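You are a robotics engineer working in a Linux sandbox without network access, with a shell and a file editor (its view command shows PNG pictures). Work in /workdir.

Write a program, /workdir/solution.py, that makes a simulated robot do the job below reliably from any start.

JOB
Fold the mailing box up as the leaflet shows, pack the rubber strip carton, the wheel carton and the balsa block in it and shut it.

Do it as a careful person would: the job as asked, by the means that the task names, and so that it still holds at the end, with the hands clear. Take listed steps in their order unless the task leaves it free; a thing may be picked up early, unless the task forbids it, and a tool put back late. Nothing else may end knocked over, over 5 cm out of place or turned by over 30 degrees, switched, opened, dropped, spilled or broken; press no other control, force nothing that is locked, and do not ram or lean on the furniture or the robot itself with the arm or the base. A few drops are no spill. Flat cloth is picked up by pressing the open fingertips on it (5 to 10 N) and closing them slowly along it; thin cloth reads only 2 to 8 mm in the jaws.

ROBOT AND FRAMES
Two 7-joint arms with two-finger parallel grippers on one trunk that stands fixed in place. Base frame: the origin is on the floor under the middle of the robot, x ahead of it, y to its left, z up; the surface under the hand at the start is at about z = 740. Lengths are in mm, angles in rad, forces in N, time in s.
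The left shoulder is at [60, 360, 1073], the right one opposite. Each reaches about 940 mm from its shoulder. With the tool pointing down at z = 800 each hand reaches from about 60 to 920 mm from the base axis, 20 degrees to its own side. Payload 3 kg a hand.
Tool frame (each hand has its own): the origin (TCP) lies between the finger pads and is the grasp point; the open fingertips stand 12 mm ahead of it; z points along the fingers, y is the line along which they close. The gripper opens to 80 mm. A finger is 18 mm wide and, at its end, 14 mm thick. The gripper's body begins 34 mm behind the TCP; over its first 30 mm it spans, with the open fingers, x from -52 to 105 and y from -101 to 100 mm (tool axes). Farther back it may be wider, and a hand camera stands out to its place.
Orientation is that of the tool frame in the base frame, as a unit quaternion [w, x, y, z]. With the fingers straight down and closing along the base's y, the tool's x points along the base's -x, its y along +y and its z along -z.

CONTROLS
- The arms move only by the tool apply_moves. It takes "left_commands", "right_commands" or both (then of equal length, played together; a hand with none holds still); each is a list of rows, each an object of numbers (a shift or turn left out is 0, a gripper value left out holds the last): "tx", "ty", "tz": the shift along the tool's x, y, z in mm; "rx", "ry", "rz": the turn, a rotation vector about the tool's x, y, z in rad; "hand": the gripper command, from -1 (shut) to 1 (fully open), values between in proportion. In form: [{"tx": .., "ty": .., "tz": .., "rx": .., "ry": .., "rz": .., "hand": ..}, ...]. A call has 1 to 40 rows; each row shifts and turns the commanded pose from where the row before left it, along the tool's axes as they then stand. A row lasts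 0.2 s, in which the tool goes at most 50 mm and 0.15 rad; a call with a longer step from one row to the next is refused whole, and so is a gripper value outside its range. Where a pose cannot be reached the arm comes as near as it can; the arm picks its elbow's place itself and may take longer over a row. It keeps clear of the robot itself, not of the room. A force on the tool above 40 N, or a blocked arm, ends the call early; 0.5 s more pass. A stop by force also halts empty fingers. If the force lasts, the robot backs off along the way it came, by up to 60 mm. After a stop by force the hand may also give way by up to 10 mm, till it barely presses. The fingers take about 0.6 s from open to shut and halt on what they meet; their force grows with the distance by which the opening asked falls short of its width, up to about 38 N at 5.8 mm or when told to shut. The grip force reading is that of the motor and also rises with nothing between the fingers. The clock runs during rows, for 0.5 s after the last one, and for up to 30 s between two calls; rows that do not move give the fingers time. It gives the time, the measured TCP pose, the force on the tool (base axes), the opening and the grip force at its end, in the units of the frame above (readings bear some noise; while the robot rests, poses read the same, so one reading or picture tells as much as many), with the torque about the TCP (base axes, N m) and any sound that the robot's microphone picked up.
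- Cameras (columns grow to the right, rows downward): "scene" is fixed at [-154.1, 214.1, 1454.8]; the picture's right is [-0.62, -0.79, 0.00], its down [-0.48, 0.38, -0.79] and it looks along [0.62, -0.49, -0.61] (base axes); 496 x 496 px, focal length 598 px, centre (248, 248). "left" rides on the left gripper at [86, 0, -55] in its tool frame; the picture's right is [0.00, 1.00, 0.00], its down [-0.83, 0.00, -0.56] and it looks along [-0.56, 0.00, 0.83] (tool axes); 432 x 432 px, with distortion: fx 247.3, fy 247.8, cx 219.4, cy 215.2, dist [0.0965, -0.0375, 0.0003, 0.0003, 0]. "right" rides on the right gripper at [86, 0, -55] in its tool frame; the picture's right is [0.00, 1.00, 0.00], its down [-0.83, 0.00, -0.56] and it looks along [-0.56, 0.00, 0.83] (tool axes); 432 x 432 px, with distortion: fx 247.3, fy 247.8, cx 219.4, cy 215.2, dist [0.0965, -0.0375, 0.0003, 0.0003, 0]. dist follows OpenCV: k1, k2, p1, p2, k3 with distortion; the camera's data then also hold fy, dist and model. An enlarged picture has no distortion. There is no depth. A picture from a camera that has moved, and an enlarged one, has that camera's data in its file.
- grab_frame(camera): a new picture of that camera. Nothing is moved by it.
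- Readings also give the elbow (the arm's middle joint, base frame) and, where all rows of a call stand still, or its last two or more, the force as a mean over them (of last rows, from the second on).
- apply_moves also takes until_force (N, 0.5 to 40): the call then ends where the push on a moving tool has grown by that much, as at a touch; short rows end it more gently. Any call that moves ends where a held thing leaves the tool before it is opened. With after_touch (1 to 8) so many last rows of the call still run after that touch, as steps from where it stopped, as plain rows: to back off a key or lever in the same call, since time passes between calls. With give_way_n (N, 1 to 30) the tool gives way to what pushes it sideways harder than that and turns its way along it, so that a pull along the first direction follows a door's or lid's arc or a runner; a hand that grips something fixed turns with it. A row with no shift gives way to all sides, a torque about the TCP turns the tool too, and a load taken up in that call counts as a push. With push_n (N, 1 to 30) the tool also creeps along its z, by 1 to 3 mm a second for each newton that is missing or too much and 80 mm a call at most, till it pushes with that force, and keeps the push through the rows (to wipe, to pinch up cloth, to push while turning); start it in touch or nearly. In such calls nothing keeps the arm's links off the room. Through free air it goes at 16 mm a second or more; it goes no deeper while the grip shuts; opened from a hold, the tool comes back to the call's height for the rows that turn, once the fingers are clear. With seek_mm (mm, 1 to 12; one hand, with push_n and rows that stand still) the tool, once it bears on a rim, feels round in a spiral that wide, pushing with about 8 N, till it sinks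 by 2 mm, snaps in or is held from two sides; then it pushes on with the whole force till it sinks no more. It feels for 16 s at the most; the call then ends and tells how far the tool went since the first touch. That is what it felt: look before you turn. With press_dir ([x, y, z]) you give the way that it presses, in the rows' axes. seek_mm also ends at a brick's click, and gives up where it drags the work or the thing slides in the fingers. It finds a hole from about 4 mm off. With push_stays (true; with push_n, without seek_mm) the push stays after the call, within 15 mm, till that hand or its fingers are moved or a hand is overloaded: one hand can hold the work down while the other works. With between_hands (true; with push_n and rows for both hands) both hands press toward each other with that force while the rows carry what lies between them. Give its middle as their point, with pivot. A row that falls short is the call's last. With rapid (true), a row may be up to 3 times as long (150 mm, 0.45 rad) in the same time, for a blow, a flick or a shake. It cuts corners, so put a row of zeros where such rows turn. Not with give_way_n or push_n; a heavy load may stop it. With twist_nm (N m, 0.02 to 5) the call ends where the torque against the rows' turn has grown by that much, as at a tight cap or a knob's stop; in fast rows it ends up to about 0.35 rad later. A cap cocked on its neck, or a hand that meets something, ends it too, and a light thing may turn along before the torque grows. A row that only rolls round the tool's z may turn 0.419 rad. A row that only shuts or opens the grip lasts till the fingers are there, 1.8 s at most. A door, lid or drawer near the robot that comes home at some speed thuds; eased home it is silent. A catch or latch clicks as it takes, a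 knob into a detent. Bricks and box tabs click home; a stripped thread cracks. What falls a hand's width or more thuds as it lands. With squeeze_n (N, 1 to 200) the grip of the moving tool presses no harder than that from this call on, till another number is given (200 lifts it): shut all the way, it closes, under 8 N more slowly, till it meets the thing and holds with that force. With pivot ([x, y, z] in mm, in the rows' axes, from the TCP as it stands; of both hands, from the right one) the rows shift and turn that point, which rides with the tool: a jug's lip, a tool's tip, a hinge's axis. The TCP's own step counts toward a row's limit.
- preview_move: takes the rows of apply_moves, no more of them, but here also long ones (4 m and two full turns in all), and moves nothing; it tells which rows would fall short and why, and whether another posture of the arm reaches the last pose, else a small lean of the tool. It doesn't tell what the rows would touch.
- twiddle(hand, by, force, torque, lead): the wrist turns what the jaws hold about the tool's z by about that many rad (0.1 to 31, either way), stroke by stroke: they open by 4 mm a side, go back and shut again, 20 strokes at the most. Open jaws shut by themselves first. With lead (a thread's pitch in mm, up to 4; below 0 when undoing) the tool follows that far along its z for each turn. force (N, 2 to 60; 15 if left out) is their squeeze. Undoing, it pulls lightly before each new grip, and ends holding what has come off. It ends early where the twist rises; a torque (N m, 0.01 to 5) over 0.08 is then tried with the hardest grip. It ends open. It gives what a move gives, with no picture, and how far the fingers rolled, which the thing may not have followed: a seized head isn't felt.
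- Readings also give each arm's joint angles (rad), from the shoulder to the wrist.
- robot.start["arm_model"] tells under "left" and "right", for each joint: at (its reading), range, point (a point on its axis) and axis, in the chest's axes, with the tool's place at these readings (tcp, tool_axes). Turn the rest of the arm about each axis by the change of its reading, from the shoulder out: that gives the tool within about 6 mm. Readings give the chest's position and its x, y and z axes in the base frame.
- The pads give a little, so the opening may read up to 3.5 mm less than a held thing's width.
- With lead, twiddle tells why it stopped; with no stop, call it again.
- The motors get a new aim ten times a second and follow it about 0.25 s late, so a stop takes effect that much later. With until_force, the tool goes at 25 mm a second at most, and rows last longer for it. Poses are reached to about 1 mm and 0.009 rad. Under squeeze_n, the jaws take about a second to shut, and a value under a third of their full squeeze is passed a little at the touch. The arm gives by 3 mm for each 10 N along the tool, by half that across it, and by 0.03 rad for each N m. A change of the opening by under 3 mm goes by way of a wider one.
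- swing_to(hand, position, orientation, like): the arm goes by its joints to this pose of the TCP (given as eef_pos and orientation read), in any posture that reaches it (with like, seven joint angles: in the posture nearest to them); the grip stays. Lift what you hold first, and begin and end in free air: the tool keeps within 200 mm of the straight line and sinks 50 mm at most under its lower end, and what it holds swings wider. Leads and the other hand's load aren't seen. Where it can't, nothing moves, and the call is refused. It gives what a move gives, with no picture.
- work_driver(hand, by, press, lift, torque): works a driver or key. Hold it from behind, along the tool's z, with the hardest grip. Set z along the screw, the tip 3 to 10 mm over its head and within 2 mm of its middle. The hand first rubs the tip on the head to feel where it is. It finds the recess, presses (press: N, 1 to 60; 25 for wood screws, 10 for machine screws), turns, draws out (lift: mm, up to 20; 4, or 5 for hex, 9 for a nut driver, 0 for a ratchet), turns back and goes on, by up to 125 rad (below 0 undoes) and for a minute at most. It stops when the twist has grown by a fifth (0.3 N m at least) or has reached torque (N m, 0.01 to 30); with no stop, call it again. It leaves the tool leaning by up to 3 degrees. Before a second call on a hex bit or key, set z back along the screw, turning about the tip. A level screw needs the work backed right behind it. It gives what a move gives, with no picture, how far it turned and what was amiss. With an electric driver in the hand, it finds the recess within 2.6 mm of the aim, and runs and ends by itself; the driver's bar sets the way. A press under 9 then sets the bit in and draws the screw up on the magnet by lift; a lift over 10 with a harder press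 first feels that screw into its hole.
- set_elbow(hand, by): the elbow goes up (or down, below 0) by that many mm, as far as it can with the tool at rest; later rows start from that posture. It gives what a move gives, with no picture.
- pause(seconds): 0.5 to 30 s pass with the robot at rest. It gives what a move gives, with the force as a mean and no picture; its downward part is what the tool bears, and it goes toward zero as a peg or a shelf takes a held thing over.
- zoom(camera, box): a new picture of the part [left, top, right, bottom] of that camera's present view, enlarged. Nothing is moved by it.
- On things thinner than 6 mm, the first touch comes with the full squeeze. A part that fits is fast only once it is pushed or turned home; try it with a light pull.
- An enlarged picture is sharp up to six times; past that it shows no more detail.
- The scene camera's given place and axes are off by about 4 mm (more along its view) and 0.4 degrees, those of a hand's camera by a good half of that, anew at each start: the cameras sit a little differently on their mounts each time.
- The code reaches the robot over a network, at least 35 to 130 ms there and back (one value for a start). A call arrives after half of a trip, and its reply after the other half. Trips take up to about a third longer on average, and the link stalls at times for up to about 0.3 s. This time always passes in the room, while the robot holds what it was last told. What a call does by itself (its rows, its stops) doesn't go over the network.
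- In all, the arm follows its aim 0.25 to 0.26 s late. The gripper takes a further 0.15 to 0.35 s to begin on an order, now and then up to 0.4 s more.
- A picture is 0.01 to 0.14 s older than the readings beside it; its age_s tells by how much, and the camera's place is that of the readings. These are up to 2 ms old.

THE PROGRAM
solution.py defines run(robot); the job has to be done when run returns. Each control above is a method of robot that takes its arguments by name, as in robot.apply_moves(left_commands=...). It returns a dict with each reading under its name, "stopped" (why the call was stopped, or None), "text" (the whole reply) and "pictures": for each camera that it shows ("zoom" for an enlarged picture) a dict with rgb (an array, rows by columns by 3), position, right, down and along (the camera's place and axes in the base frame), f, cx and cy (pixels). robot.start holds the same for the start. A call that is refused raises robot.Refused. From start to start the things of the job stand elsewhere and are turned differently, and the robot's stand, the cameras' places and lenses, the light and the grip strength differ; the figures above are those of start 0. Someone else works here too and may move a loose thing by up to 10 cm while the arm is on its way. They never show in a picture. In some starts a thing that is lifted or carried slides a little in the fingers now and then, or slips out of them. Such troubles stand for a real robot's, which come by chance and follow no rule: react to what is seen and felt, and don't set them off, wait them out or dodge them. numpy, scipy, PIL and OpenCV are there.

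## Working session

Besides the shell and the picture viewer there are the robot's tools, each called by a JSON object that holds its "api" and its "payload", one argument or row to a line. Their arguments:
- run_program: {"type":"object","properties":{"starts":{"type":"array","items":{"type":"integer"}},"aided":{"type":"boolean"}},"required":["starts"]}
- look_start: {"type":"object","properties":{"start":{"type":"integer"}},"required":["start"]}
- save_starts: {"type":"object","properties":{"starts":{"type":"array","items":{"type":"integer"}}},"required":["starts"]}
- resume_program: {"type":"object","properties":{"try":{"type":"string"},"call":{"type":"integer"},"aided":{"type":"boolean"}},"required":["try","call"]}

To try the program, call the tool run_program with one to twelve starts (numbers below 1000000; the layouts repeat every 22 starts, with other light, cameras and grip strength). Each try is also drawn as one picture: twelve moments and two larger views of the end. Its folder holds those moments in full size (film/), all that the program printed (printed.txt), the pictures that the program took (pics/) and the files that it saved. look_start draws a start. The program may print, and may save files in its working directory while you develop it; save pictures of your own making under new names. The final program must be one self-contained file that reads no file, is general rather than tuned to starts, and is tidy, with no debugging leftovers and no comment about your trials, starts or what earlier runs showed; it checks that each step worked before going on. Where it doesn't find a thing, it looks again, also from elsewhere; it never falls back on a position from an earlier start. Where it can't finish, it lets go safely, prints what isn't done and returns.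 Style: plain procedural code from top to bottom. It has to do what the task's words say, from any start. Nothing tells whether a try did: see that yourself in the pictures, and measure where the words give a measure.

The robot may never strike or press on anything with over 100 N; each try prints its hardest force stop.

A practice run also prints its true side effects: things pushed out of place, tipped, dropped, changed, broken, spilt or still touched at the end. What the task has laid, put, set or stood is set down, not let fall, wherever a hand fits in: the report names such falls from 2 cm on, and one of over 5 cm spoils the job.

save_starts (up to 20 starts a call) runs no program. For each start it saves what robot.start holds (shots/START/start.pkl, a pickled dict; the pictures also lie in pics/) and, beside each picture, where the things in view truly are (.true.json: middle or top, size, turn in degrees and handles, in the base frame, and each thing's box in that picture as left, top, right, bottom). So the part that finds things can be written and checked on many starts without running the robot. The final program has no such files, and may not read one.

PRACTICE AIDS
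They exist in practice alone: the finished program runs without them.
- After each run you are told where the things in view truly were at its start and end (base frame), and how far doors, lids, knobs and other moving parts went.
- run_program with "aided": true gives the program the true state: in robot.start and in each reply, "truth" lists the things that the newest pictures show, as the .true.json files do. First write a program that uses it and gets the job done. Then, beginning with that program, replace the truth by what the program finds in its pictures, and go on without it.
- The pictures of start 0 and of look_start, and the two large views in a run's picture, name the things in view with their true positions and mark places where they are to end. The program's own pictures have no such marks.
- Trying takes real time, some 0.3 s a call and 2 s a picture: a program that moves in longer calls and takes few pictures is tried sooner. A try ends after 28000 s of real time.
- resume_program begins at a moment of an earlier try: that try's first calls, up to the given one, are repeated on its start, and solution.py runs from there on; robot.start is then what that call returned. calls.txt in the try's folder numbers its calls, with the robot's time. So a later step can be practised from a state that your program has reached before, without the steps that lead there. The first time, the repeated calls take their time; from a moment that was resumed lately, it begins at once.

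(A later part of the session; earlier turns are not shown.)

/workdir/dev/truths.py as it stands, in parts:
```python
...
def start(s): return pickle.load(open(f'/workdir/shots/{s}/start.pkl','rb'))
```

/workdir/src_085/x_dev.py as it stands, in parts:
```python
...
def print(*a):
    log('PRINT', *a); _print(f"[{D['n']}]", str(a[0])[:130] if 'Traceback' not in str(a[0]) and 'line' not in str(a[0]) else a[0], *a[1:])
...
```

```bash
cd /workdir; grep -n "no way up" src/*.py; cat src/e_move.py; sed -n '85,127p' runs/086_start136/calls.txt
```

```text
src/e_move.py:102:    raise RuntimeError(f"the {hand} hand has no way up")


# ---------------------------------------------------------------- moving

def call(control, **arguments):
    reply = getattr(S["robot"], control)(**arguments)
    S["readings"].update(reply)
    S["clicks"] += sum(line.count("click") for line in reply["text"].split("\n") if "heard" in line)
    return reply


def pose_of(hand):
    w, x, y, z = S["readings"][hand + "_orientation"]
    return vec(*S["readings"][hand + "_eef_pos"]), Rotation.from_quat([x, y, z, w]).as_matrix()


def joints_of(hand):
    return vec(*S["readings"][hand + "_joint angles"])


def width_of(hand):
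    return S["readings"][hand + "_grip_width"]


def tips_of(hand):
    position, rotation = pose_of(hand)
    return to_box(position + TIP * rotation[:, 2])


def force_on(hand):
    return vec(*S["readings"][hand + "_ft_force"]) @ frame()[1]


def rows_through(hand, poses, step=45.0):
    """The rows that take a hand straight through poses, or None if the arms would touch on the way."""
    position, rotation = S["aim"][hand]
    joints, still = joints_of(hand), balls_of(OTHER[hand], joints_of(OTHER[hand]))
    least = min(4, arm_gap(balls_of(hand, joints), still) - 2)
    rows = []
    for pose in poses:
        shift, spin = pose[0] - position, rotation_vector(rotation.T @ pose[1])
        count = int(max(np.linalg.norm(shift) / step, np.linalg.norm(spin) / 0.14)) + 1
        for _ in range(count):
            row = np.r_[shift @ rotation, spin] / count
            rows.append(dict(zip(("tx", "ty", "tz", "rx", "ry", "rz"), row.tolist())))
            position, rotation = position + shift / count, rotation @ Rotation.from_rotvec(spin / count).as_matrix()
            joints = joints_for(hand, (position, rotation), joints)[0]
            if arm_gap(balls_of(hand, joints), still) < least:
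                return None
    return rows


def move(hand, poses, step=45.0, grip=None, rest=0, **options):
    """Takes a hand straight through poses, in rows of at most step. Tells whether it ended at a touch."""
    rows = rows_through(hand, poses, step)
    if rows is None:
        raise RuntimeError("the arms would touch")
    rows += [{"tx": 0.0} for _ in range(rest)]
    if grip is not None:
        rows[0]["hand"] = grip / 40 - 1
    for first in range(0, len(rows), 40):
        reply = call("apply_moves", **{hand + "_commands": rows[first:first + 40]}, **options)
        if reply["stopped"]:
            S["aim"][hand] = pose_of(hand)
            if "until_force" in options and "limit" not in reply["stopped"]:
                return True
            S["aim"][OTHER[hand]] = pose_of(OTHER[hand])
            raise RuntimeError(f"the {hand} hand did not get through: {reply['stopped']}")
    give = 0 if "out of reach" in reply["text"] else np.linalg.norm(S["readings"][hand + "_ft_force"]) / 1.5 + 2
    short = np.linalg.norm(pose_of(hand)[0] - poses[-1][0]) > 4 + 1.5 * give
    S["aim"][hand] = poses[-1] if give and not short else pose_of(hand)
    if short:
        S["barred"].append(pose_key(hand, poses[-1]))
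        raise RuntimeError(f"the {hand} hand fell short")
    return False


def set_grip(hand, width, **options):
    call("apply_moves", **{hand + "_commands": [{"hand": width / 40 - 1}]}, **options)


def gets_through(hand, poses, all_the_way=True):
    """Asks the robot, without moving, whether a hand can go straight through poses, or at least ends at the last."""
    rows = rows_through(hand, poses)
    if rows is None:
        return False
    text = call("preview_move", **{hand + "_commands": rows[:40]})["text"]
    return "fall short" not in text or not all_the_way and f" {len(rows)} (row" not in text


def lift(hand, height=HOVER):
    """Straight up till the fingertips are at least this high, or slanting where an arm is in the way."""
    by = TABLE + height + TIP - S["aim"][hand][0][2]
    if by < 1:
        return
    first, last = raised(S["aim"][hand], min(by, 12)), raised(S["aim"][hand], by)
    for aside, azimuth in [(0, 0)] + [(aside, azimuth) for aside in (25, 50, 90) for azimuth in range(0, 360, 45)]:
        way = [first, (last[0] + aside * heading(azimuth), last[1])]
        if gets_through(hand, way, all_the_way=not aside):
            move(hand, way)
            return
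    raise RuntimeError(f"the {hand} hand has no way up")


def lift_both(first, height=HOVER):
    """Lifts one hand and then the other, or the other way round where the second is in the first one's way."""
    try:
        lift(first, height)
    except RuntimeError:
        lift(OTHER[first], height)
        lift(first, height)
    lift(OTHER[first], height)


def go(options):
    """Swings the hands of chosen options to their first poses."""
    if options is None:
        S["barred"] = []
        raise RuntimeError("no posture of the arms reaches there")
    refused = []
    S["tried"] += [key_of(option["hand"], option) for option in options]
    while True:
        goals = {option["hand"]: (option["poses"][0], option["joints"]) for option in options
                 if abs(option["joints"] - joints_of(option["hand"])).max() > 0.06
                 or np.linalg.norm(option["poses"][0][0] - S["aim"][option["hand"]][0]) > 10}
        swings = route(goals, refused) if goals else []
        if swings is None or len(refused) > 3:
            hands = [refused[-1][0][0]] if refused else goals
            S["barred"] += [pose_key(option["hand"], option["poses"][0])
                            for option in options if option["hand"] in hands and "rotation" in option]
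            raise RuntimeError("no safe way for the arms")
        for hand, pose, joints in swings:
            x, y, z, w = Rotation.from_matrix(pose[1]).as_quat().tolist()
            try:
                reply = call("swing_to", hand=hand, position=pose[0].tolist(), orientation=[w, x, y, z],
                             like=joints.tolist())
            except S["robot"].Refused:
                refused.append((pose_key(hand, pose_of(hand)), pose_key(hand, pose)))
                break
            S["aim"][hand] = pose_of(hand) if reply["stopped"] else pose
            if reply["stopped"]:
                raise RuntimeError(f"the {hand} arm was stopped: {reply['stopped']}")
        else:
            return


def bear_down(hand, force):
    """Lowers a hand that is in touch till it presses straight down with a force, which then stays."""
    for _ in range(6):
        lack = force * UP - S["readings"][hand + "_ft_force"]
        if abs(lack[2]) < 2.5 and np.linalg.norm(lack) < 5:
            return
        move(hand, [(S["aim"][hand][0] - np.clip(lack / 3.2, -5, 5), S["aim"][hand][1])], step=1.6)
    if force_on(hand)[2] < force / 2:
        raise RuntimeError("nothing firm to press on")


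def back_off():
    """Eases off what the hands push against, sets down or lets go what they hold and lifts them clear."""
    for hand in SIDE:
        force = vec(*S["readings"][hand + "_ft_force"])
        sideways = np.hypot(*force[:2])
        if sideways > max(3, force[2]):
            move(hand, [(pose_of(hand)[0] + 10 * force * [1, 1, 0] / sideways, S["aim"][hand][1])], step=8)
    hands = sorted(SIDE, key=lambda hand: S["readings"][hand + "_ft_force"][2])
    for hand in hands:
        if S["readings"][hand + "_grasp_force"] > 5 and width_of(hand) > 1.5:
            if width_of(hand) > 20:
                move(hand, [raised(S["aim"][hand], TABLE + TIP + 3 - S["aim"][hand][0][2])], step=5, until_force=4)
            set_grip(hand, min(width_of(hand) + 14, 80), squeeze_n=200)
    lift_both(hands[0])
85 160.4 s apply_moves
86 160.5 s grab_frame
87 163.7 s apply_moves
88 164.9 s apply_moves
89 165.1 s preview_move
90 166.5 s apply_moves
91 168.9 s swing_to
92 169.0 s grab_frame
93 171.6 s swing_to
94 173.5 s swing_to
95 173.6 s grab_frame
96 173.7 s grab_frame
97 175.4 s apply_moves
98 177.0 s apply_moves
99 178.2 s apply_moves
100 179.8 s apply_moves
101 180.8 s apply_moves
102 182.2 s apply_moves
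103 183.2 s apply_moves
104 184.2 s apply_moves
105 186.0 s apply_moves
106 187.8 s apply_moves
107 189.7 s apply_moves
108 190.8 s apply_moves
109 192.0 s apply_moves
110 193.0 s apply_moves
111 194.0 s apply_moves
112 195.0 s apply_moves
113 196.8 s apply_moves
114 198.4 s apply_moves
115 199.6 s apply_moves
116 200.6 s apply_moves
117 201.8 s apply_moves
118 202.9 s apply_moves
119 203.9 s apply_moves
120 204.9 s apply_moves
121 205.9 s apply_moves
122 209.1 s apply_moves
123 210.5 s apply_moves
124 221.1 s pause
125 222.5 s apply_moves
126 222.7 s preview_move
127 223.9 s apply_moves
```

View /workdir/runs/086_start136/film.png

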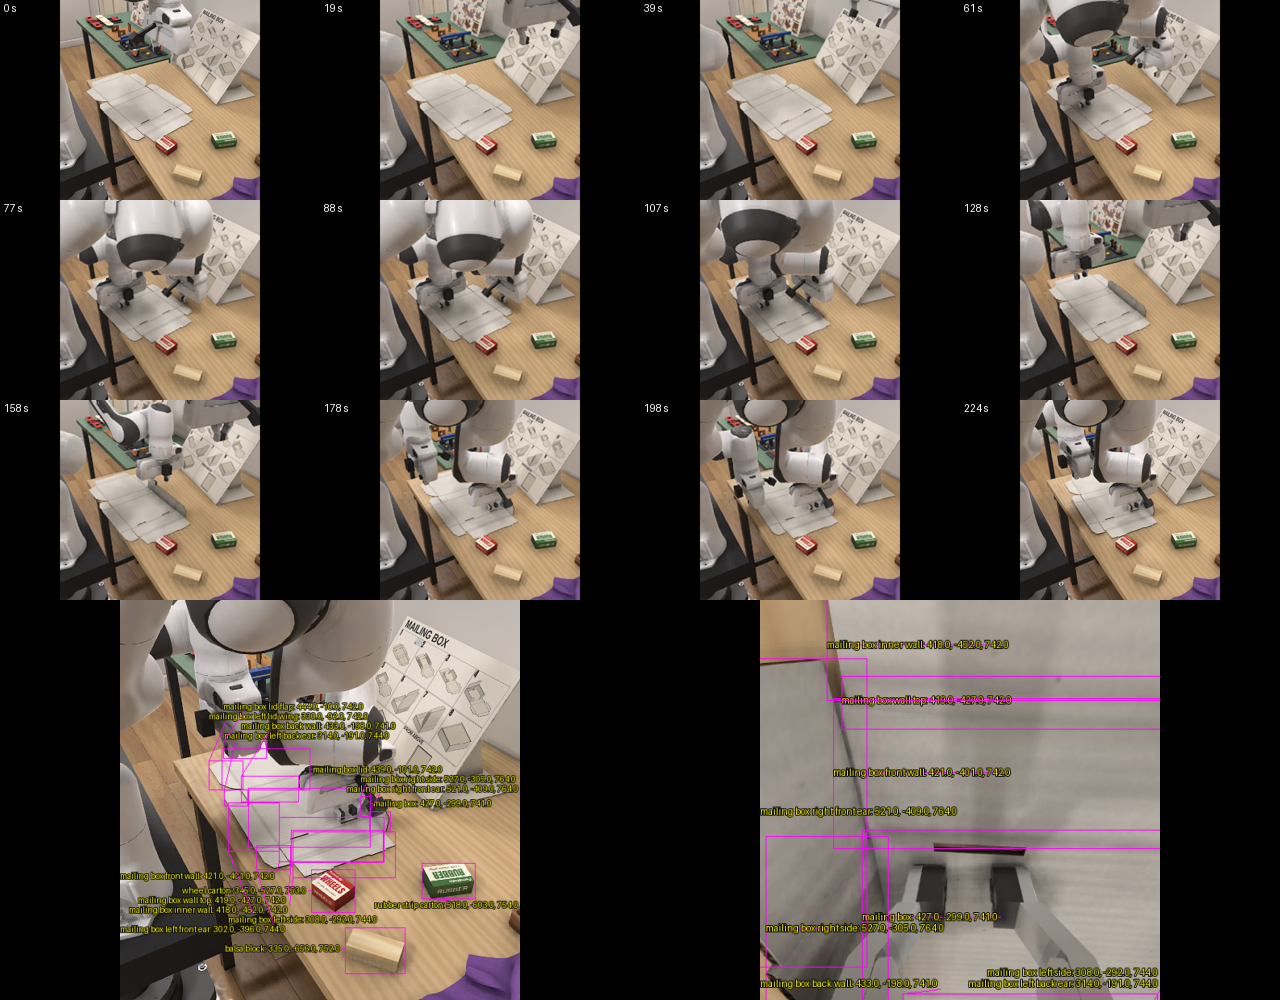

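```bash
cd /workdir; cat src/k_fold.py; cat src/n_run.py; cat src/mkd; ls src
```

```text
# ---------------------------------------------------------------- folding the sides, ears, wings and flap

def length_of(name):
    """From a panel's crease to its far edge."""
    _, crease, outward, outline = PANELS[name]
    return ((np.array(outline) - crease) @ heading(outward)[:2]).max()


def edge_pose(name, work, out, height):
    """Shut fingertips at a height, their face at a distance outward of a panel's crease."""
    _, crease, outward, _ = PANELS[name]
    way, along = heading(outward), abs(heading(outward + 90))
    point = vec(*crease, height) + work["at"] * along + (out + half_width(work["rotation"], way)) * way
    return tips_at(point, work["rotation"])


def pushing_pose(name, work, angle):
    """Where the fingers stand when they have pushed a panel round to an angle."""
    if name in EARS.values():                   # an ear is drawn upward on its way, so that it clears the bottom
        sx, sy = next(key for key in EARS if EARS[key] == name)
        side = min(S["angles"][SIDES[sx]], 84) - np.interp(angle, [0, 60, 110, 150], [0, 8, 8, 0])
        rotation, shift = panel_frames({**S["angles"], name: angle, SIDES[sx]: side})[name]
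        fingers = work["rotation"]
        away = -panel_frames({**S["angles"], name: max(angle, 20)})[name][0][:, 2] * [1, 1, 0]
        corner = sum(half * fingers[:, k] * np.clip(3 * fingers[:, k] @ away, -1, 1) for k, half in ((0, 9), (1, 13.3)))
        return tips_at(rotation @ vec(120 * sx, 113 * sy - 2, 0) + shift + corner * [1, 1, 0], fingers)
    length, c, s = length_of(name), cos(angle), sin(angle)
    if angle > 90:
        return edge_pose(name, work, (length - 11) * c - 0.5 * s, 1.5 + (length - 11) * s + 0.5 * c)
    return edge_pose(name, work, length * c + 1.5 * s - np.interp(angle, [40, 60, 90], [6, 3, 2]),
                     max(length * s - np.interp(angle, [40, 60, 90], [7, 10, 11]), 2))


def fold_options(name):
    """The ways to push a panel round with one hand while the other holds the box down."""
    (x, y), outward = PANELS[name][1:3]
    if name in EARS.values():
        works = [dict(rotation=tool(camera)) for camera in (90, -90, 0, 180)]
        works += [dict(rotation=tool(toward + 180, 20, toward), cost=30)
                  for toward in (outward, PANELS[PANELS[name][0]][2])]
        holds = (press_options([(0, -0.8 * y)]) + press_options([(0, 148 if y < 0 else -105)], cost=5)
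                 + press_options([(0, 245)], cost=20))
    elif name in SIDES.values():
        works = [dict(at=at, rotation=tool(camera), cost=15 * (camera % 180 == 0))
                 for at in (-62, 62) for camera in (90, -90, outward + 180)]
        holds = (press_options([(-x / 8, -52), (-x / 8, 52)], width=44)
                 + press_options([(-0.6 * x, -58), (-0.6 * x, 58)], cost=25))
    elif name in WINGS.values():
        works = [dict(at=181, rotation=tool(-90)), dict(at=243, rotation=tool(90))]
        holds = press_options([(-x / 4, 245)], [90], lean=25, toward=90)
        for at, camera, cost in ((255, 90, 10), (168, -90, 10), (152, -90, 30)):
            holds += press_options([(-0.53 * x, at)], [camera], cost=cost)
    else:
        works = [dict(at=at, rotation=tool(camera)) for at in (-58, 58) for camera in (90, 90 - 90 * np.sign(at))]
        holds = []
        for at in (-49, 49):
            holds += press_options([(at, 185)], [90 - 90 * np.sign(at)]) + press_options([(at, 163)], [-90], cost=25)
    for work in works:
        if name in EARS.values():
            first = pushing_pose(name, work, -40)
        else:
            first = edge_pose(name, work, length_of(name) + 13, 1)
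        hover = raised(first, TABLE + HOVER + TIP - first[0][2])
        pushes = [pushing_pose(name, work, angle) for angle in (50, 90, 125, 160)]
        work.update(poses=[hover, first, *pushes], spare=[name])
    return works, holds


def feel_edge(name, work, length):
    """Slides the fingertips in just above the table till they bear on a panel's edge.

    Gives the edge's distance from the crease and the fingertips' height, or None if no edge lies there.
    """
    hand, way = work["hand"], heading(PANELS[name][2])
    above = max(tips_of(hand)[2], 4)
    move(hand, [edge_pose(name, work, length + 13, height) for height in (above, min(above, 14), 4)], grip=0)
    move(hand, [edge_pose(name, work, length + 9, 2.5)], step=3)
    height = 0.8 - 0.7 * (tips_of(hand)[2] - 2.5)
    for out in np.arange(length + 3, length - 18, -4):
        move(hand, [edge_pose(name, work, out, height)], step=2.5)
        if force_on(hand) @ way > 3.5 + max(force_on(hand)[2] - 1, 0):
            found = out + (pose_of(hand)[0] - S["aim"][hand][0]) @ frame()[1] @ way
            return np.clip(found, length - 9, length + 3), height
        height += 0.6 * (0.8 - tips_of(hand)[2])
    return None


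def raise_edge(name, work):
    """Lifts a panel by its edge, if it lies flat, so that it stays up far enough for the fingers to get behind it."""
    hand, way = work["hand"], heading(PANELS[name][2])
    for bite in (6.5, 8, 8):
        felt = feel_edge(name, work, length_of(name))
        if felt is None:
            return
        length, height = felt
        arc = [edge_pose(name, work, (length - bite) * cos(angle), (length - bite + 3) * sin(angle) + height)
               for angle in (0, 3, 7, 13, 20, 27, 34, 42)]
        move(hand, arc[:6], step=5)
        if force_on(hand) @ way > 2.5:
            move(hand, arc[6:] + [edge_pose(name, work, length + 4, length / 2)], step=9)
            felt = feel_edge(name, work, length_of(name))
            if felt is not None:                # the push has shifted the box a little
                S["box"] = S["box"] + [*(frame()[1] @ way * min(felt[0] + 1 - length_of(name), 0))[:2], 0]
            return
        move(hand, [edge_pose(name, work, length + 13, length / 2)], step=12)
    raise RuntimeError(f"the {name} slips off the fingers")


def stand_up(name, over, least):
    """Folds a panel well past upright, so that it springs back to no less than the least angle."""
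    chosen = work, hold = get_ready(fold_options, name)
    hand, begin = work["hand"], -40 if name in EARS.values() else 14
    glance(chosen)
    press(hold["hand"], tips_at(hold["point"], hold["rotation"]), hold["width"], 15 if S["failures"] % 2 else 19)
    if name in EARS.values():
        move(hand, [raised(pushing_pose(name, work, begin), 50), pushing_pose(name, work, begin)], grip=0)
    else:
        raise_edge(name, work)
    if S["angles"][name] > 45:                  # it was folded before, but not far enough
        over = min(over + 4 * S["failures"], 154 if name in SIDES.values() else 176)
    move(hand, [pushing_pose(name, work, angle) for angle in np.r_[begin:50:7, 50:over - 6:13]], step=12)
    move(hand, [pushing_pose(name, work, over)], step=3)
    call("pause", seconds=10)
    move(hand, [pushing_pose(name, work, angle) for angle in np.linspace(over, 0.66 * over - 35, 5)[1:]], step=20)
    S["angles"][name] = 45.0
    lift_both(hand)
    S["angles"][name] = standing_angle(find_box(), name)
    if S["angles"][name] < least:
        raise RuntimeError(f"the {name} does not stay up")


# ---------------------------------------------------------------- rolling the front wall

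def roll_point(front, top, inner, along):
    """A point along the inner wall, outward of the front crease and up, with the three creases at these angles."""
    angles = np.cumsum([front, top, inner])
    return vec(45, 6.7, along) @ np.c_[cos(angles), sin(angles)] + [0, 1.5]


def jaw_pose(work, out, height, width=0, lean=0, tilt=0):
    """Jaws that close across the front wall, the inner finger's far face at a distance outward of the front crease.

    The hand leans across the wall, and tilts along it, away from its camera.
    """
    rotation = turn(heading(0), lean) @ work["rotation"] @ turn((0, 1, 0), tilt)
    return tips_at(vec(work["at"], -79 - out, height) - (width / 2 + 13.3) * turn(heading(0), lean)[:, 1], rotation)


def side_pose(work, out, height):
    """Shut fingertips outward of the side that the other hand does not hold."""
    return tips_at(vec(-work["pair"] * (107 + out), -50, height), work["rotation"])


def roll_options():
    """The ways to roll the front wall with one hand while the other holds the box by a side."""
    works = [dict(at=at, pair=sx, rotation=tool(camera), cost=abs(at) / 2)
             for at in (-25, -5, 5, 25) for sx in SIDES for camera in (0, 180)]
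    for work in works:
        work["spare"] = ["front wall", "wall top", "inner wall", SIDES[-work["pair"]]]
        work["poses"] = [jaw_pose(work, 109, HOVER), side_pose(work, 26, 85), side_pose(work, 26, 35),
                         jaw_pose(work, 109, 1), jaw_pose(work, 0, 85, 44), jaw_pose(work, -40, 6, 28),
                         jaw_pose(work, -22, 9, 10, tilt=15)]
    return works, [pinch_option(sx, 50, tool(90, 15, 90), pair=sx, spare=[SIDES[sx]]) for sx in SIDES]


def raise_front_wall(work):
    """Lifts the front wall by its edge and lets it settle, then gets behind it and opens the jaws under its edge."""
    hand = work["hand"]
    shapes = (0, 0, 0), (2, 1, 1), (5, 2, 1), (9, 3, 2), (16, 5, 4), (28, 9, 7), (42, 13, 10), (54, 16, 12)
    bites = vec((4.5, 0), (4.5, 0), (4.5, 0), (4, 0.5), (3.5, 2), (3, 4), (2.5, 5.5), (2.5, 6.5))
    for harder in (0, 1, 2, 2.5):
        felt = feel_edge("front wall", work, 95.5)
        length, height = felt or (95.5, 2.0)
        edge = np.array([roll_point(*shape, max(length, 92) - 51.7) for shape in shapes])
        if felt:
            move(hand, [jaw_pose(work, *point) for point in edge - bites + [-harder, height - 1.8]], step=9, rest=3)
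            slipped = force_on(hand)[1] > -1.0
            back = edge[6] - [0, 7], edge[5] - [0, 7], (length + 3, edge[4, 1]), (length + 3, 16)
            move(hand, [jaw_pose(work, *point) for point in back], step=20)
            if slipped:
                continue
        move(hand, [jaw_pose(work, *point) for point in edge[4:] - [2, 11]], step=14)
        move(hand, [S["aim"][hand]], grip=44, rest=6)
        if np.linalg.norm(force_on(hand)) > 2.2:
            return
    raise RuntimeError("the front wall slips off the fingers")


def lock_inner_wall(work):
    """Folds the inner wall down between the jaws and presses its tabs home with the palm. Tells if they clicked."""
    hand, clicks = work["hand"], S["clicks"]
    move(hand, [jaw_pose(work, out, up, 44) for out, up in ((-39, 27), (-40, 18), (-40, 6))], step=6)
    for _ in range(3):
        for height in (6, 8, 10, 12):           # a slight pull upward eases the tabs along the bottom
            move(hand, [jaw_pose(work, -16.3, height)], step=2, grip=0, rest=4, squeeze_n=200)
            if width_of(hand) < 9.8:
                break
        move(hand, [jaw_pose(work, -16.3, 7, tilt=15)], step=2, squeeze_n=12)
        for height in np.arange(5, -7, -2):
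            if force_on(hand)[2] < 22 and S["clicks"] < clicks + 2:
                move(hand, [jaw_pose(work, -16.3, height, tilt=15)], step=1.5)
        if S["clicks"] > clicks:
            break
    set_grip(hand, 26, squeeze_n=200)
    return S["clicks"] > clicks


def roll_front_wall():
    """Brings the front wall up, rolls its top and the inner wall over the ears and presses the tabs home."""
    if S["angles"]["inner wall"] > 90:
        return
    chosen = work, hold = get_ready(roll_options)
    hand = work["hand"]
    glance(chosen)
    pinch(hold)
    bear_down(hold["hand"], 20)
    if not gets_through(hand, work["poses"][1:]):
        raise RuntimeError("the arms would be in each other's way")
    move(hand, [side_pose(work, 26, 85), side_pose(work, 26, 35)], grip=0)
    move(hand, [side_pose(work, 0, 35)], step=6, rest=5)        # a side that sags would lift its ear into the roll
    move(hand, [side_pose(work, 16, 40), side_pose(work, 16, 85), jaw_pose(work, 109, 85)])
    if S["angles"]["inner wall"]:               # it was rolled before and has sprung half open
        move(hand, [jaw_pose(work, -8, 24, 70)], grip=70)
        way = (50, 26), (40, 32), (28, 37), (14, 41), (1.5, 43)
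        move(hand, [jaw_pose(work, face - 83.3, up, 70) for face, up in way], step=6)
        move(hand, [jaw_pose(work, -56, 43, 44)], step=3, grip=44)
    else:
        raise_front_wall(work)
        S["angles"].update({"front wall": 52.0, "wall top": 55.0, "inner wall": 34.0})
        shapes = (77, 20, 10, 34), (81, 35, 13, 33), (83, 52, 16, 32), (85, 66, 22, 32), (86, 76, 30, 32)
        leans = 4, 4, 0, 0, -4
        move(hand, [jaw_pose(work, *roll_point(*shape), 44, lean) for shape, lean in zip(shapes, leans)], step=8)
        move(hand, [jaw_pose(work, -36, 38, 44)], step=6)
    if not lock_inner_wall(work):
        raise RuntimeError("the tabs did not click home")
    S["angles"].update({"front wall": 89.0, "wall top": 87.0, "inner wall": 94.0})
    S["angles"].update(dict.fromkeys([*SIDES.values(), EARS[-1, -1], EARS[1, -1]], 89.0))
    set_grip(hold["hand"], 30)
    lift_both(hand)


# ---------------------------------------------------------------- the job

def job_steps():
    """The steps in the leaflet's order; the side that the arms reach where the blank lies comes first."""
    sides = sorted(SIDES.values(), key=lambda name: choose(*fold_options(name)) is None)
    return ([(f"fold up the {name}", stand_up, name, 146, 72) for name in sides]
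            + [(f"fold in the {name}", stand_up, name, 156 + 6 * sy, 80 + 2 * sy) for (_, sy), name in EARS.items()]
            + [("roll in the front wall", roll_front_wall)]
            + [(f"pack the {name}", pack, name) for name in THINGS]
            + [(f"crease the {name}", stand_up, name, 165, 90) for name in WINGS.values()]
            + [("crease the flap", stand_up, "flap", 100, 42), ("shut the lid", shut_lid)])


def attempt(title, step, *arguments):
    """Does a step, and after a mishap backs off, looks again and repeats it. Tells whether it got done."""
    S.update(tried=[], barred=[])
    for failures in range(10):
        S["failures"] = failures
        try:
            if failures:
                back_off()
                if step is not survey:
                    find_box()
            step(*arguments)
            return True
        except (RuntimeError, ValueError, S["robot"].Refused) as mishap:
            print(f"{title}: {mishap}")
    return False


def withdraw():
    back_off()
    go(choose([{"poses": [PARK["left"]], "hand": "left"}]))


def run(robot):
    S.update(
        robot=robot,
        readings=dict(robot.start),
        clicks=0,                                       # how many have been heard
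        mounts={hand: np.zeros(6) for hand in SIDE},    # each hand camera's shift and turn on its mount
        box=None,                                       # its place
        angles=dict.fromkeys(PANELS, 0.0),              # how far each crease is folded
        things={},                                      # the places of those not yet packed
        faces=dict.fromkeys(THINGS, 1),                 # how many of its faces a thing may have uppermost
        sizes={},                                       # its length, width and height as it lies
        packed=[],
        bumps=[],                                       # where fingers have met something unseen
        clutter=[(275, np.zeros(MAP_SHAPE))],           # heights, with maps of the distance to all that is as high
    )
    S["aim"] = {hand: pose_of(hand) for hand in SIDE}   # the commanded poses
    steps = job_steps() if attempt("find the box and the things", survey) else [("the whole job", None)]
    while steps and steps[0][1] and attempt(*steps[0]):
        steps.pop(0)
    try:
        withdraw()
    except (RuntimeError, ValueError, robot.Refused) as mishap:
        print(f"withdraw the hands: {mishap}")
    print("Not done: " + ", ".join(title for title, *_ in steps) if steps else "The box is packed and shut.")
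#!/usr/bin/env python3
# mkd [state.pkl] [extra files]: builds the dev solution
import sys,pickle,zlib,base64
src=''.join(open(f'/workdir/src/{f}.py').read() for f in 'a_base b_arm c_model d_plan e_move f_see g_find h_things i_look j_carry k_fold l_pack m_lid n_run x_dev'.split())
for a,b in (("    return max(angles[scores.argmax()]",'    S["score"] = scores.max()\n'),("    if close >= max(4",'    S["fit"] = int(close), looked_for\n'),("    return place if score >=",'    S["score"] = score\n')):
    assert src.count(a)==1; src=src.replace(a,b+a)
for a in sys.argv[1:]:
    if a.endswith('.pkl'):
        raw=open(a,'rb').read(); st=pickle.loads(raw); print('resume at call',st['n'],'after',st['done'][-1])
        src+=f"\nD['resume']={base64.b64encode(zlib.compress(raw)).decode()!r}\n"
    elif a.endswith('.py'): src+=open(a).read()
    else: src+='\n'+a+'\n'
open('/workdir/solution.py','w').write(src); compile(src,'s','exec')
a_base.py
b_arm.py
c_model.py
d_plan.py
dry.py
dry.sh
e_move.py
ed.py
f_see.py
fake.py
g_find.py
h_things.py
i_look.py
j_carry.py
k_fold.py
l_pack.py
ld.py
lg
m_lid.py
mk
mkd
n_run.py
tsurv.py
tthing.py
vmap.py
vp.py
vt.py
why.py
x_dev.py
x_survey.py
```

```bash
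cd /workdir; sed -n '/^def choose/,$p' src/d_plan.py; cat src/j_carry.py
```

```text
def choose(works, holds=None):
    """The best option for a working hand and for the other one, which is parked if it has nothing to hold; or None."""
    best = None
    for hand, other in OTHER.items():
        working = [(way, option) for option in works for way in postures(hand, option)]
        others = [{"poses": [PARK[other]]}] if holds is None else holds
        holding = [(way, option) for option in others for way in postures(other, option)] if working else []
        for work_way, work in working:
            for hold_way, hold in holding:
                merit = work_way[0] + hold_way[0]
                if work.get("pair") == hold.get("pair") and (best is None or merit + 35 > best[0]):
                    gap = arm_gap(work_way[2][:, None], hold_way[2])
                    if gap > 10 and (best is None or merit + min(gap, 35) > best[0]):
                        best = (merit + min(gap, 35), dict(work, hand=hand, joints=work_way[1]),
                                dict(hold, hand=other, joints=hold_way[1]))
    return best and best[1:]


def swing_path(hand, start, end):
    """The balls along a swing by the joints, or None where it is unsafe or the robot would refuse it."""
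    count = int(abs(end - start).max() / 0.06) + 2
    path = np.array([balls_of(hand, joints) for joints in np.linspace(start, end, count)])
    tcp = path[:, -1]
    line = tcp[-1] - tcp[0]
    share = np.clip((tcp - tcp[0]) @ line / max(line @ line, 1), 0, 1)
    if np.linalg.norm(tcp - tcp[0] - share[:, None] * line, axis=1).max() > 185:
        return None
    lowest = min(tcp[0, 2], tcp[-1, 2])
    if tcp[:, 2].min() < max(lowest - 40, min(lowest - 5, TABLE + 100)):
        return None
    return path if room_gap(path) > min(20, room_gap(path[[0, -1]]) - 3) else None


def route(goals, refused):
    """The shortest list of swings that brings the hands to their goals with the arms clear of each other, or None."""
    stops = {}
    for hand in SIDE:
        here = (pose_of(hand), joints_of(hand))
        stops[hand] = [here, goals.get(hand, here)]
        for pose, joints in stops[hand][:2]:
            high = raised(pose, max(TABLE + 340 - pose[0][2], 60))
            drawn_in = 0.85 * high[0] + 0.15 * vec(60, 360 * SIDE[hand], high[0][2] - 400)
            for via in (drawn_in, high[0], (high[0] + PARK[hand][0]) / 2, PARK[hand][0]):
                swivel = 20 + swivel_of(hand, link_frames(hand, joints)) / 2
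                there, reached = joints_for(hand, (via, pose[1]), joints, swivel)
                if reached:
                    joints = there
                    stops[hand].append(((via, pose[1]), joints))
        stops[hand].append((PARK[hand], posture_for(hand, PARK[hand], 35)[0]))
    balls = {hand: [balls_of(hand, joints) for _, joints in stops[hand]] for hand in SIDE}
    first = tuple(int(hand not in goals) for hand in SIDE)
    paths, done, queue = {}, set(), [(0, first, first, [])]
    while queue:
        cost, state, before, swings = heapq.heappop(queue)
        if state in done:
            continue
        if swings:
            hand = swings[-1][0]
            k = list(SIDE).index(hand)
            leg = (hand, before[k], state[k])
            if leg not in paths:
                paths[leg] = swing_path(hand, stops[hand][before[k]][1], stops[hand][state[k]][1])
            path, still = paths[leg], balls[OTHER[hand]][state[1 - k]]
            if path is None or arm_gap(path[-1], still) < 8:
                continue
            if arm_gap(path, still) < min(35, arm_gap(path[[0, -1]], still) - 3):
                continue
        if state == (1, 1):
            return swings
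        done.add(state)
        for k, hand in enumerate(SIDE):
            for n, (pose, joints) in enumerate(stops[hand]):
                if n != state[k] and (pose_key(hand, stops[hand][state[k]][0]), pose_key(hand, pose)) not in refused:
                    after = (n, state[1]) if k == 0 else (state[0], n)
                    length = 1 + abs(joints - stops[hand][state[k]][1]).max() + 1e-6 * len(queue)
                    heapq.heappush(queue, (cost + length, after, state, swings + [(hand, pose, joints)]))
    return None


# ---------------------------------------------------------------- holding and shifting the box

def press_options(points, cameras=(90, -90), width=20, lean=0, toward=0, cost=0):
    """Ways to hold the box down with the fingertips."""
    options = []
    for x, y in points:
        for camera in cameras:
            rotation = tool(camera, lean, toward)
            point = vec(x, y, CARD + half_width(rotation, UP))
            if map_at(S["table"], to_base(point)) > 20:
                touch = tips_at(point, rotation)
                options.append(dict(poses=[raised(touch, HOVER - point[2]), touch], point=point, rotation=rotation,
                                    width=width, cost=cost))
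    return options


def press(hand, touch, width, force):
    """Sets the fingertips, a width apart, on a surface and bears down on it."""
    move(hand, [raised(touch, 55), raised(touch, 14), raised(touch, 4)], grip=width)
    move(hand, [(2 * S["aim"][hand][0] - pose_of(hand)[0] - 6 * UP, touch[1])], step=1.3)
    bear_down(hand, force)


def pinch_option(sx, y, rotation, **more):
    point = vec(96.5 * sx, y, 23)
    grasp = tips_at(point, rotation)
    return dict(more, poses=[raised(grasp, HOVER - 23), grasp], point=point, rotation=rotation, sx=sx)


def pinch(option):
    """Takes a side wall between the fingers. The wall comes upright, and the box shifts to suit."""
    hand, grasp = option["hand"], tips_at(option["point"], option["rotation"])
    move(hand, [raised(grasp, 50)], grip=30 if S["packed"] else 44)
    move(hand, [grasp], step=25)
    set_grip(hand, 0)
    if not 1.2 < width_of(hand) < 6:
        raise RuntimeError("the side wall is not between the fingers")


def taken_cells(names):
    """The map cells under the named things and under all that is no part of the job, but for what the box overlaps."""
    clutter = (S["clutter"][0][1] == 0) & (grown(draw_box(S["box"]), 24 if S["failures"] else 0) == 0)
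    return np.any([draw_thing(name, S["things"][name]) for name in names] + [clutter], 0)


def best_places(places, costs, now):
    """The cheapest places that differ well from each other and from the present one; more of them after a mishap."""
    best, count, spacing = [now], 16 + 16 * S["failures"], 40 - 3 * S["failures"]
    for place in places[np.argsort(costs)]:
        if len(best) < count and np.linalg.norm((place - best) * [1, 1, 2], axis=1).min() > spacing:
            best.append(place)
    return best[1:]


def spread(points, places):
    """Where points of the box's frame lie on the table, for each of many places of the box."""
    (x, y), c, s = points.T[:2], cos(places[:, 2:]), sin(places[:, 2:])
    return places[:, None, :2] + np.dstack([c * x - s * y, s * x + c * y])


def places_for_box():
    """Places to which the box can slide without touching anything, the handiest for the arms first."""
    rim = np.vstack(cv2.findContours(draw_box(S["box"]), cv2.RETR_LIST, cv2.CHAIN_APPROX_NONE)[0])[::3, 0, ::-1]
    rim = to_box(np.c_[MAP_CORNER + CELL * rim, np.zeros(len(rim))])
    free = distance_from(taken_cells(S["things"]))
    axes = np.arange(360, 680, 15.0), np.arange(-330, 300, 15.0), np.arange(-30, 91, 10.0)
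    places = np.stack(np.meshgrid(*axes), -1).reshape(-1, 3)
    borne = vec((-90, -80), (90, -80), (-90, 80), (90, 80), (0, 200 if S["packed"] else -120))
    places = places[map_at(S["table"], spread(borne, places)).min(1) > 12]
    least = np.minimum(map_at(free, spread(rim, S["box"][None])) - 3, 12)
    for share in np.linspace(1, 0.1, 10):
        places = places[(map_at(free, spread(rim, S["box"] + share * (places - S["box"]))) >= least).all(1)]
    middle = spread(vec((0, 110 if S["packed"] else -30)), places)[:, 0]
    cost = (((middle - [500, 0]) / [70, 150]) ** 2).sum(1) + (places[:, 2] / 30) ** 2       # square between the arms
    cost += (((places - S["box"]) / [300, 300, 90]) ** 2).sum(1)                            # a short way off
    cost += (np.maximum(40 - map_at(free, spread(rim, places)).min(1), 0) / 18) ** 2        # with room around it
    cost += (np.maximum(300 - map_at(S["clutter"][-1][1], places), 0) / 30) ** 2            # away from the leaflet
    cost += (np.maximum(210 - spread(rim, places)[..., 0].min(1), 0) / 20) ** 2             # and from the trunk
    return best_places(places, cost, S["box"])


def sliding(option, place, shares):
    """The poses of a hand that holds a side wall, at shares of the box's way to a place."""
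    return [tips_at(option["point"], option["rotation"], S["box"] + share * (place - S["box"])) for share in shares]


def carry_options(place):
    options = []
    for sx in (sx for sx in SIDES if S["angles"][SIDES[sx]] > 60):
        for camera in (90, -90):
            option = pinch_option(sx, 28, tool(camera), spare=list(PANELS))
            option["poses"] += sliding(option, place, (0.5, 1))
            options.append(option)
    return options


def carry(chosen, place):
    """Slides the box to a place by a side wall."""
    go(chosen)
    work, pictures = chosen[0], glance(chosen)
    pinch(work)
    if not S["failures"]:
        check_things(pictures + [take_picture("scene")])
    move(work["hand"], sliding(work, place, np.linspace(0.1, 1, 10)), step=20)
    S["box"] = place.copy()
    set_grip(work["hand"], 30)
    lift(work["hand"])
    find_box()


def shift_box_for(options_for, *arguments):
    """Slides the box to a place at which the arms can do a step, if there is one."""
    find_things()
    here = S["box"]
    for place in places_for_box():
        way = choose(carry_options(place))
        S["box"] = place
        suits = way and choose(*options_for(*arguments))
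        S["box"] = here
        if suits:
            carry(way, place)
            return


def get_ready(options_for, *arguments):
    """Brings the hands over a step's start. Where no postures reach, the box is first shifted to where some do."""
    chosen = choose(*options_for(*arguments))
    if chosen is None:
        shift_box_for(options_for, *arguments)
        chosen = choose(*options_for(*arguments))
    go(chosen)
    return chosen
```

```bash
cd /workdir; cat src/x_dev.py | head -120; cat > solution.py <<'EOF'
def run(robot):
    for k, v in robot.start.items():
        if k not in ("pictures", "text", "arm_model", "truth"):
            print(k, v)
EOF
```

```text
# ================================================================ development overlay
import pickle, base64, zlib, time, traceback
np.set_printoptions(precision=1, suppress=True, linewidth=200)
D = dict(n=0, T={}, pics=[], step=0, verbose=True, resume=None, stop=None)
SH = {'left side': 'LS', 'right side': 'RS', 'left front ear': 'LF', 'right front ear': 'RF', 'left back ear': 'LB', 'right back ear': 'RB',
      'front wall': 'FW', 'wall top': 'WT', 'inner wall': 'IW', 'back wall': 'BW', 'lid': 'LID', 'left lid wing': 'LW', 'right lid wing': 'RW', 'lid flap': 'FL'}
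def log(*a):
    D.setdefault('log', []).append(f"[{D['n']} {S['readings']['t']:.0f}s] " + ' '.join(str(x) for x in a))
    open('log.txt', 'a').write(D['log'][-1] + '\n')
def angs():
    return ' '.join(f"{v}{D['T']['mailing box ' + k]['now']:.0f}" for k, v in SH.items() if 'mailing box ' + k in D['T'] and abs(D['T']['mailing box ' + k]['now']) > 1.5)
def boxerr():
    t = D['T'].get('mailing box')
    if t is None or S['box'] is None: return ''
    return f"box off {to_box(t['centre'])[:2]} yaw {t['yaw'] - S['box'][2]:.1f} z {t['centre'][2] - 741:.0f} tilt {t['tilt']}"
def short(o): return o['hand'][0] + (str(round(np.degrees(np.arctan2(*o['rotation'][1::-1, 0])))) + (f"@{o['at']}" if 'at' in o else '') + (f"@{o['point'][0]:.0f},{o['point'][1]:.0f}" if 'point' in o else '') if 'rotation' in o else '-')
_call = call
def call(control, **a):
    try: r = _call(control, **a)
    except S['robot'].Refused as e:
        log('REFUSED', control, str(e)[:200]); raise
    D['n'] += 1
    for t in r.get('truth') or []: D['T'][t['name']] = t
    if 'out of reach' in r['text'] or 'fall short' in r['text']: log('SHORT', [l for l in r['text'].split('\n') if 'out of reach' in l or 'fall short' in l][0][:200])
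    if r['stopped']: log('STOP', control, r['stopped'][:110])
    for line in r['text'].split('\n'):
        if 'heard' in line: log('SOUND', line[:100])
    if D['verbose'] and control in ('apply_moves', 'pause') and S['box'] is not None:
        h = next((k[:-9] for k in a if k.endswith('_commands')), D.get('h', 'left')); D['h'] = h
        log('   .', h[0], 'tips', tips_of(h), 'F', force_on(h), f'w {width_of(h):.1f}', '| other F', force_on(OTHER[h]), '|', angs(), '|', boxerr())
    return r
_take = take_picture
def take_picture(hand):
    p = dict(call("grab_frame", camera=hand)["pictures"][hand]); j = {arm: joints_of(arm) for arm in SIDE}
    D['pics'].append(dict(p, hand=hand, joints=j, n=D['n'], T=dict(D['T']), box=None if S['box'] is None else S['box'].copy(), angles=dict(S['angles']), mounts=dict(S['mounts']), things=dict(S['things'])))
    return prepare(p, hand, j)
_go = go
def go(options):
    if options: log('go', *[short(o) for o in options])
    _go(options)
_fit = fit_box
def fit_box(pictures, **k):
    before = S['box'].copy(); ok = _fit(pictures, **k); (ok or k) and log('fit', round(ok, 2), S['fit'], 'moved', S['box'] - before, boxerr()); return ok
_sa = standing_angle
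def standing_angle(picture, name):
    a = _sa(picture, name); log('angle', name, a, f"score {S['score']:.2f}", '|', angs()); return a
_st = search_thing
def search_thing(name, pictures, middle, reach, cell):
    p = _st(name, pictures, middle, reach, cell); t = D['T'].get(name)
    if p is not None or reach != 170: log('thing', name, p, f"score {S['score']:.2f}", S['faces'][name] > 1 and S['sizes'][name] or '', t and S['faces'][name] > 1 and f"z {t['centre'][2]}" or '', '' if t is None or p is None else f"err {p[:2] - t['centre'][:2]} {(p[2] - t['yaw'] + 90) % 180 - 90:.0f}"); return p
_carry = carry
def carry(chosen, place):
    log('CARRY', S['box'], place); _carry(chosen, place)
_attempt = attempt
def attempt(title, step, *a):
    if D['stop'] is not None and D['step'] >= D['stop']: return False
    log('=====', D['step'], title); t0 = time.process_time()
    ok = _attempt(title, step, *a); D['step'] += 1
    log('done' if ok else 'FAILED', title, f'cpu {time.process_time() - t0:.0f}', angs(), boxerr())
    pickle.dump(dict(S={k: v for k, v in S.items() if k not in ('robot', 'readings')}, n=D['n'], step=D['step'], T=D['T'], done=D.setdefault('done', []) + [title]), open(f"state{D['step']:02d}.pkl", 'wb'))
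    D['done'].append(title)
    if step is survey: pickle.dump(dict(pics=D['pics'], T=D['T']), open('survey.pkl', 'wb'))
    return ok
_print = print
def print(*a):
    log('PRINT', *a); _print(f"[{D['n']}]", str(a[0])[:130] if 'Traceback' not in str(a[0]) and 'line' not in str(a[0]) else a[0], *a[1:])
_run = run
def run(robot):
    for t in robot.start.get('truth') or []: D['T'][t['name']] = t
    try:
        if D['resume'] is None: _run(robot)
        else:
            st = pickle.loads(zlib.decompress(base64.b64decode(D['resume'])))
            S.update({'bumps': [], 'faces': dict.fromkeys(THINGS, 1), **st['S']}, tried=[], barred=[], robot=robot, readings=dict(robot.start)); D.update(n=st['n'], step=st['step'], T=st['T'], done=st['done'])
            if 'experiment' in globals(): experiment()
            else:
                steps = [s for s in job_steps() if s[0] not in D['done']]
                while steps and attempt(*steps[0]): steps.pop(0)
                withdraw(); print('left:', [s[0] for s in steps])
    except Exception:
        print(traceback.format_exc()[-900:])
    pickle.dump(D['pics'], open('pics.pkl', 'wb'))
    _print('t', S['readings']['t'], angs())
_move = move
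def move(hand, poses, *a, **k):
    try: return _move(hand, poses, *a, **k)
    except RuntimeError as e:
        if 'limit' in str(e):
            B = {h: balls_of(h, joints_of(h)) for h in SIDE}; d = np.linalg.norm(B['left'][:, None] - B['right'], axis=-1) - BALLS[:, 4, None] - BALLS[:, 4]
            log('GAP', [(int(i), int(j), round(d[i, j])) for i, j in zip(*np.unravel_index(np.argsort(d.ravel())[:4], d.shape))], 'J', [list(map(float, joints_of(h))) for h in SIDE], 'T', [S['readings'][h + '_ft_torque'] for h in SIDE])
        raise
```

{"api": "resume_program", "payload": {
  "try": "086_start136",
  "call": 127
}}

```text
start 136: the program ran to its end; ended at 224 s after 0 calls; force stops 0; side effects: spares pack is still touched; picture: runs/087_start136/film.png
truly, at the start (base frame, mm): mailing box middle [387.0, -299.0, 741.0], turned 9.0 degrees; rubber strip carton middle [518.0, -603.0, 754.0], turned 160.0 degrees; mailing box inside top [386.0, -297.0, 743.0], turned 9.0 degrees; wheel carton middle [345.0, -527.0, 753.0], turned -77.0 degrees; balsa block middle [335.0, -656.0, 752.0], turned 127.0 degrees; mailing box wall top middle [406.0, -425.0, 741.0], turned to -0.0 degrees (shut 90.0, open 0.0); mailing box front wall middle [402.0, -400.0, 741.0], turned to -0.0 degrees (shut 90.0, open 0.0); mailing box inner wall middle [410.0, -450.0, 741.0], turned to 0.0 degrees (shut 90.0, open 0.0); mailing box left front ear middle [285.0, -420.0, 741.0], turned to -0.0 degrees (shut 90.0, open 0.0); mailing box right front ear middle [520.0, -384.0, 741.0], turned to -0.0 degrees (shut 90.0, open 0.0); mailing box left side middle [269.0, -317.0, 741.0], turned to 0.0 degrees (shut 90.0, open 0.0); mailing box right side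 middle [504.0, -281.0, 741.0], turned to 0.0 degrees (shut 90.0, open 0.0); mailing box right lid wing middle [464.0, -83.0, 741.0], turned to 0.0 degrees (shut 90.0, open 0.0); propeller unit middle [561.0, 150.0, 771.0], turned -90.0 degrees; mailing box back wall middle [371.0, -198.0, 741.0], turned to -0.0 degrees (shut 90.0, open 0.0); mailing box lid flap middle [342.0, -12.0, 741.0], turned to 0.0 degrees (shut 90.0, open 0.0)
truly, at the end (base frame, mm): mailing box middle [427.0, -299.0, 741.0], turned -3.0 degrees; rubber strip carton middle [518.0, -603.0, 754.0], turned 160.0 degrees; wheel carton middle [345.0, -527.0, 753.0], turned -77.0 degrees; balsa block middle [335.0, -656.0, 752.0], turned 127.0 degrees; mailing box right front ear middle [521.0, -409.0, 764.0], turned to -0.5 degrees (shut 90.0, open 0.0); mailing box right side middle [527.0, -305.0, 764.0], turned to 81.8 degrees (shut 90.0, open 0.0); mailing box front wall middle [421.0, -401.0, 742.0], turned to 0.1 degrees (shut 90.0, open 0.0); mailing box wall top middle [419.0, -427.0, 742.0], turned to 0.0 degrees (shut 90.0, open 0.0); mailing box inner wall middle [418.0, -452.0, 742.0], turned to -0.0 degrees (shut 90.0, open 0.0); mailing box left back ear middle [314.0, -191.0, 744.0], turned to 0.1 degrees (shut 90.0, open 0.0); mailing box left side middle [308.0, -292.0, 744.0], turned to 6.4 degrees (shut 90.0, open 0.0); mailing box right back ear middle [533.0, -204.0, 764.0], turned to -0.5 degrees (shut 90.0, open 0.0); mailing box back wall middle [433.0, -198.0, 741.0], turned to 0.0 degrees (shut 90.0, open 0.0); mailing box left front ear middle [302.0, -396.0, 744.0], turned to 0.1 degrees (shut 90.0, open 0.0); mailing box left lid wing middle [330.0, -92.0, 742.0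], turned to 0.1 degrees (shut 90.0, open 0.0); mailing box lid middle [439.0, -101.0, 742.0], turned to -0.0 degrees (shut 90.0, open 0.0)
truly, parts that move: mailing box wall top turns from 90 (shut) to 0 (open) degrees: -0 at the start, -0 to -0 on the way, 0 at the end; mailing box front wall turns from 90 (shut) to 0 (open) degrees: -0 at the start, -0 to 0.1 on the way, 0.1 at the end; mailing box inner wall turns from 90 (shut) to 0 (open) degrees: 0 at the start, 0 to 0 on the way, -0 at the end; mailing box left front ear turns from 90 (shut) to 0 (open) degrees: -0 at the start, -0 to 0.1 on the way, 0.1 at the end; mailing box right front ear turns from 90 (shut) to 0 (open) degrees: -0 at the start, -7.8 to -0 on the way, -0.5 at the end; mailing box left side turns from 90 (shut) to 0 (open) degrees: 0 at the start, 0 to 16 on the way, 6.4 at the end; mailing box right side turns from 90 (shut) to 0 (open) degrees: 0 at the start, 0 to 138.2 on the way, 81.8 at the end; mailing box right lid wing turns from 90 (shut) to 0 (open) degrees: 0 at the start, 0 to 0 on the way, 0 at the end
stopped None
t 223.9
left_eef_pos [301.8, -239.2, 882.8]
left_orientation [0.001, 1.0, 0.004, 0.0]
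left_ft_force [0.6, -0.5, -0.9]
left_ft_torque [-0.02, 0.03, 0.0]
left_grip_width 0.1
left_grasp_force 24.0
left_joint angles [0.394, 0.782, 0.915, 1.794, -0.752, 0.955, -1.499]
left_elbow [271.4, 198.4, 1263.7]
right_eef_pos [480.1, -359.0, 755.0]
right_orientation [-0.001, 0.708, -0.706, 0.001]
right_ft_force [4.6, -1.3, 16.6]
right_ft_torque [0.0, 0.01, -0.03]
right_grip_width 19.3
right_grasp_force 0.1
right_joint angles [-1.148, 0.749, 0.922, 2.48, -1.347, 0.588, -0.653]
right_elbow [223.4, -563.6, 1270.0]
left joints allow a turn about the tool's z of [0.698, 0.0]
chest position [0.1, 0.2, 1073.1]
chest axes [[1.0, 0.0, 0.0001], [0.0, 1.0, -0.0002], [-0.0001, 0.0002, 1.0]]
```

```bash
cd /workdir; cp solution_085.py solution.py; ls runs | tail -2; ls runs/086_start136/pics | grep png | tr '\n' ' '
```

```text
086_start142
087_start136
000_left.png 000_right.png 000_scene.png 008_left.png 009_right.png 013_left.png 017_left.png 021_right.png 023_right.png 026_right.png 033_right.png 034_left.png 093_left.png 097_right.png 102_left.png 107_scene.png 113_left.png 117_left.png 118_right.png 
```

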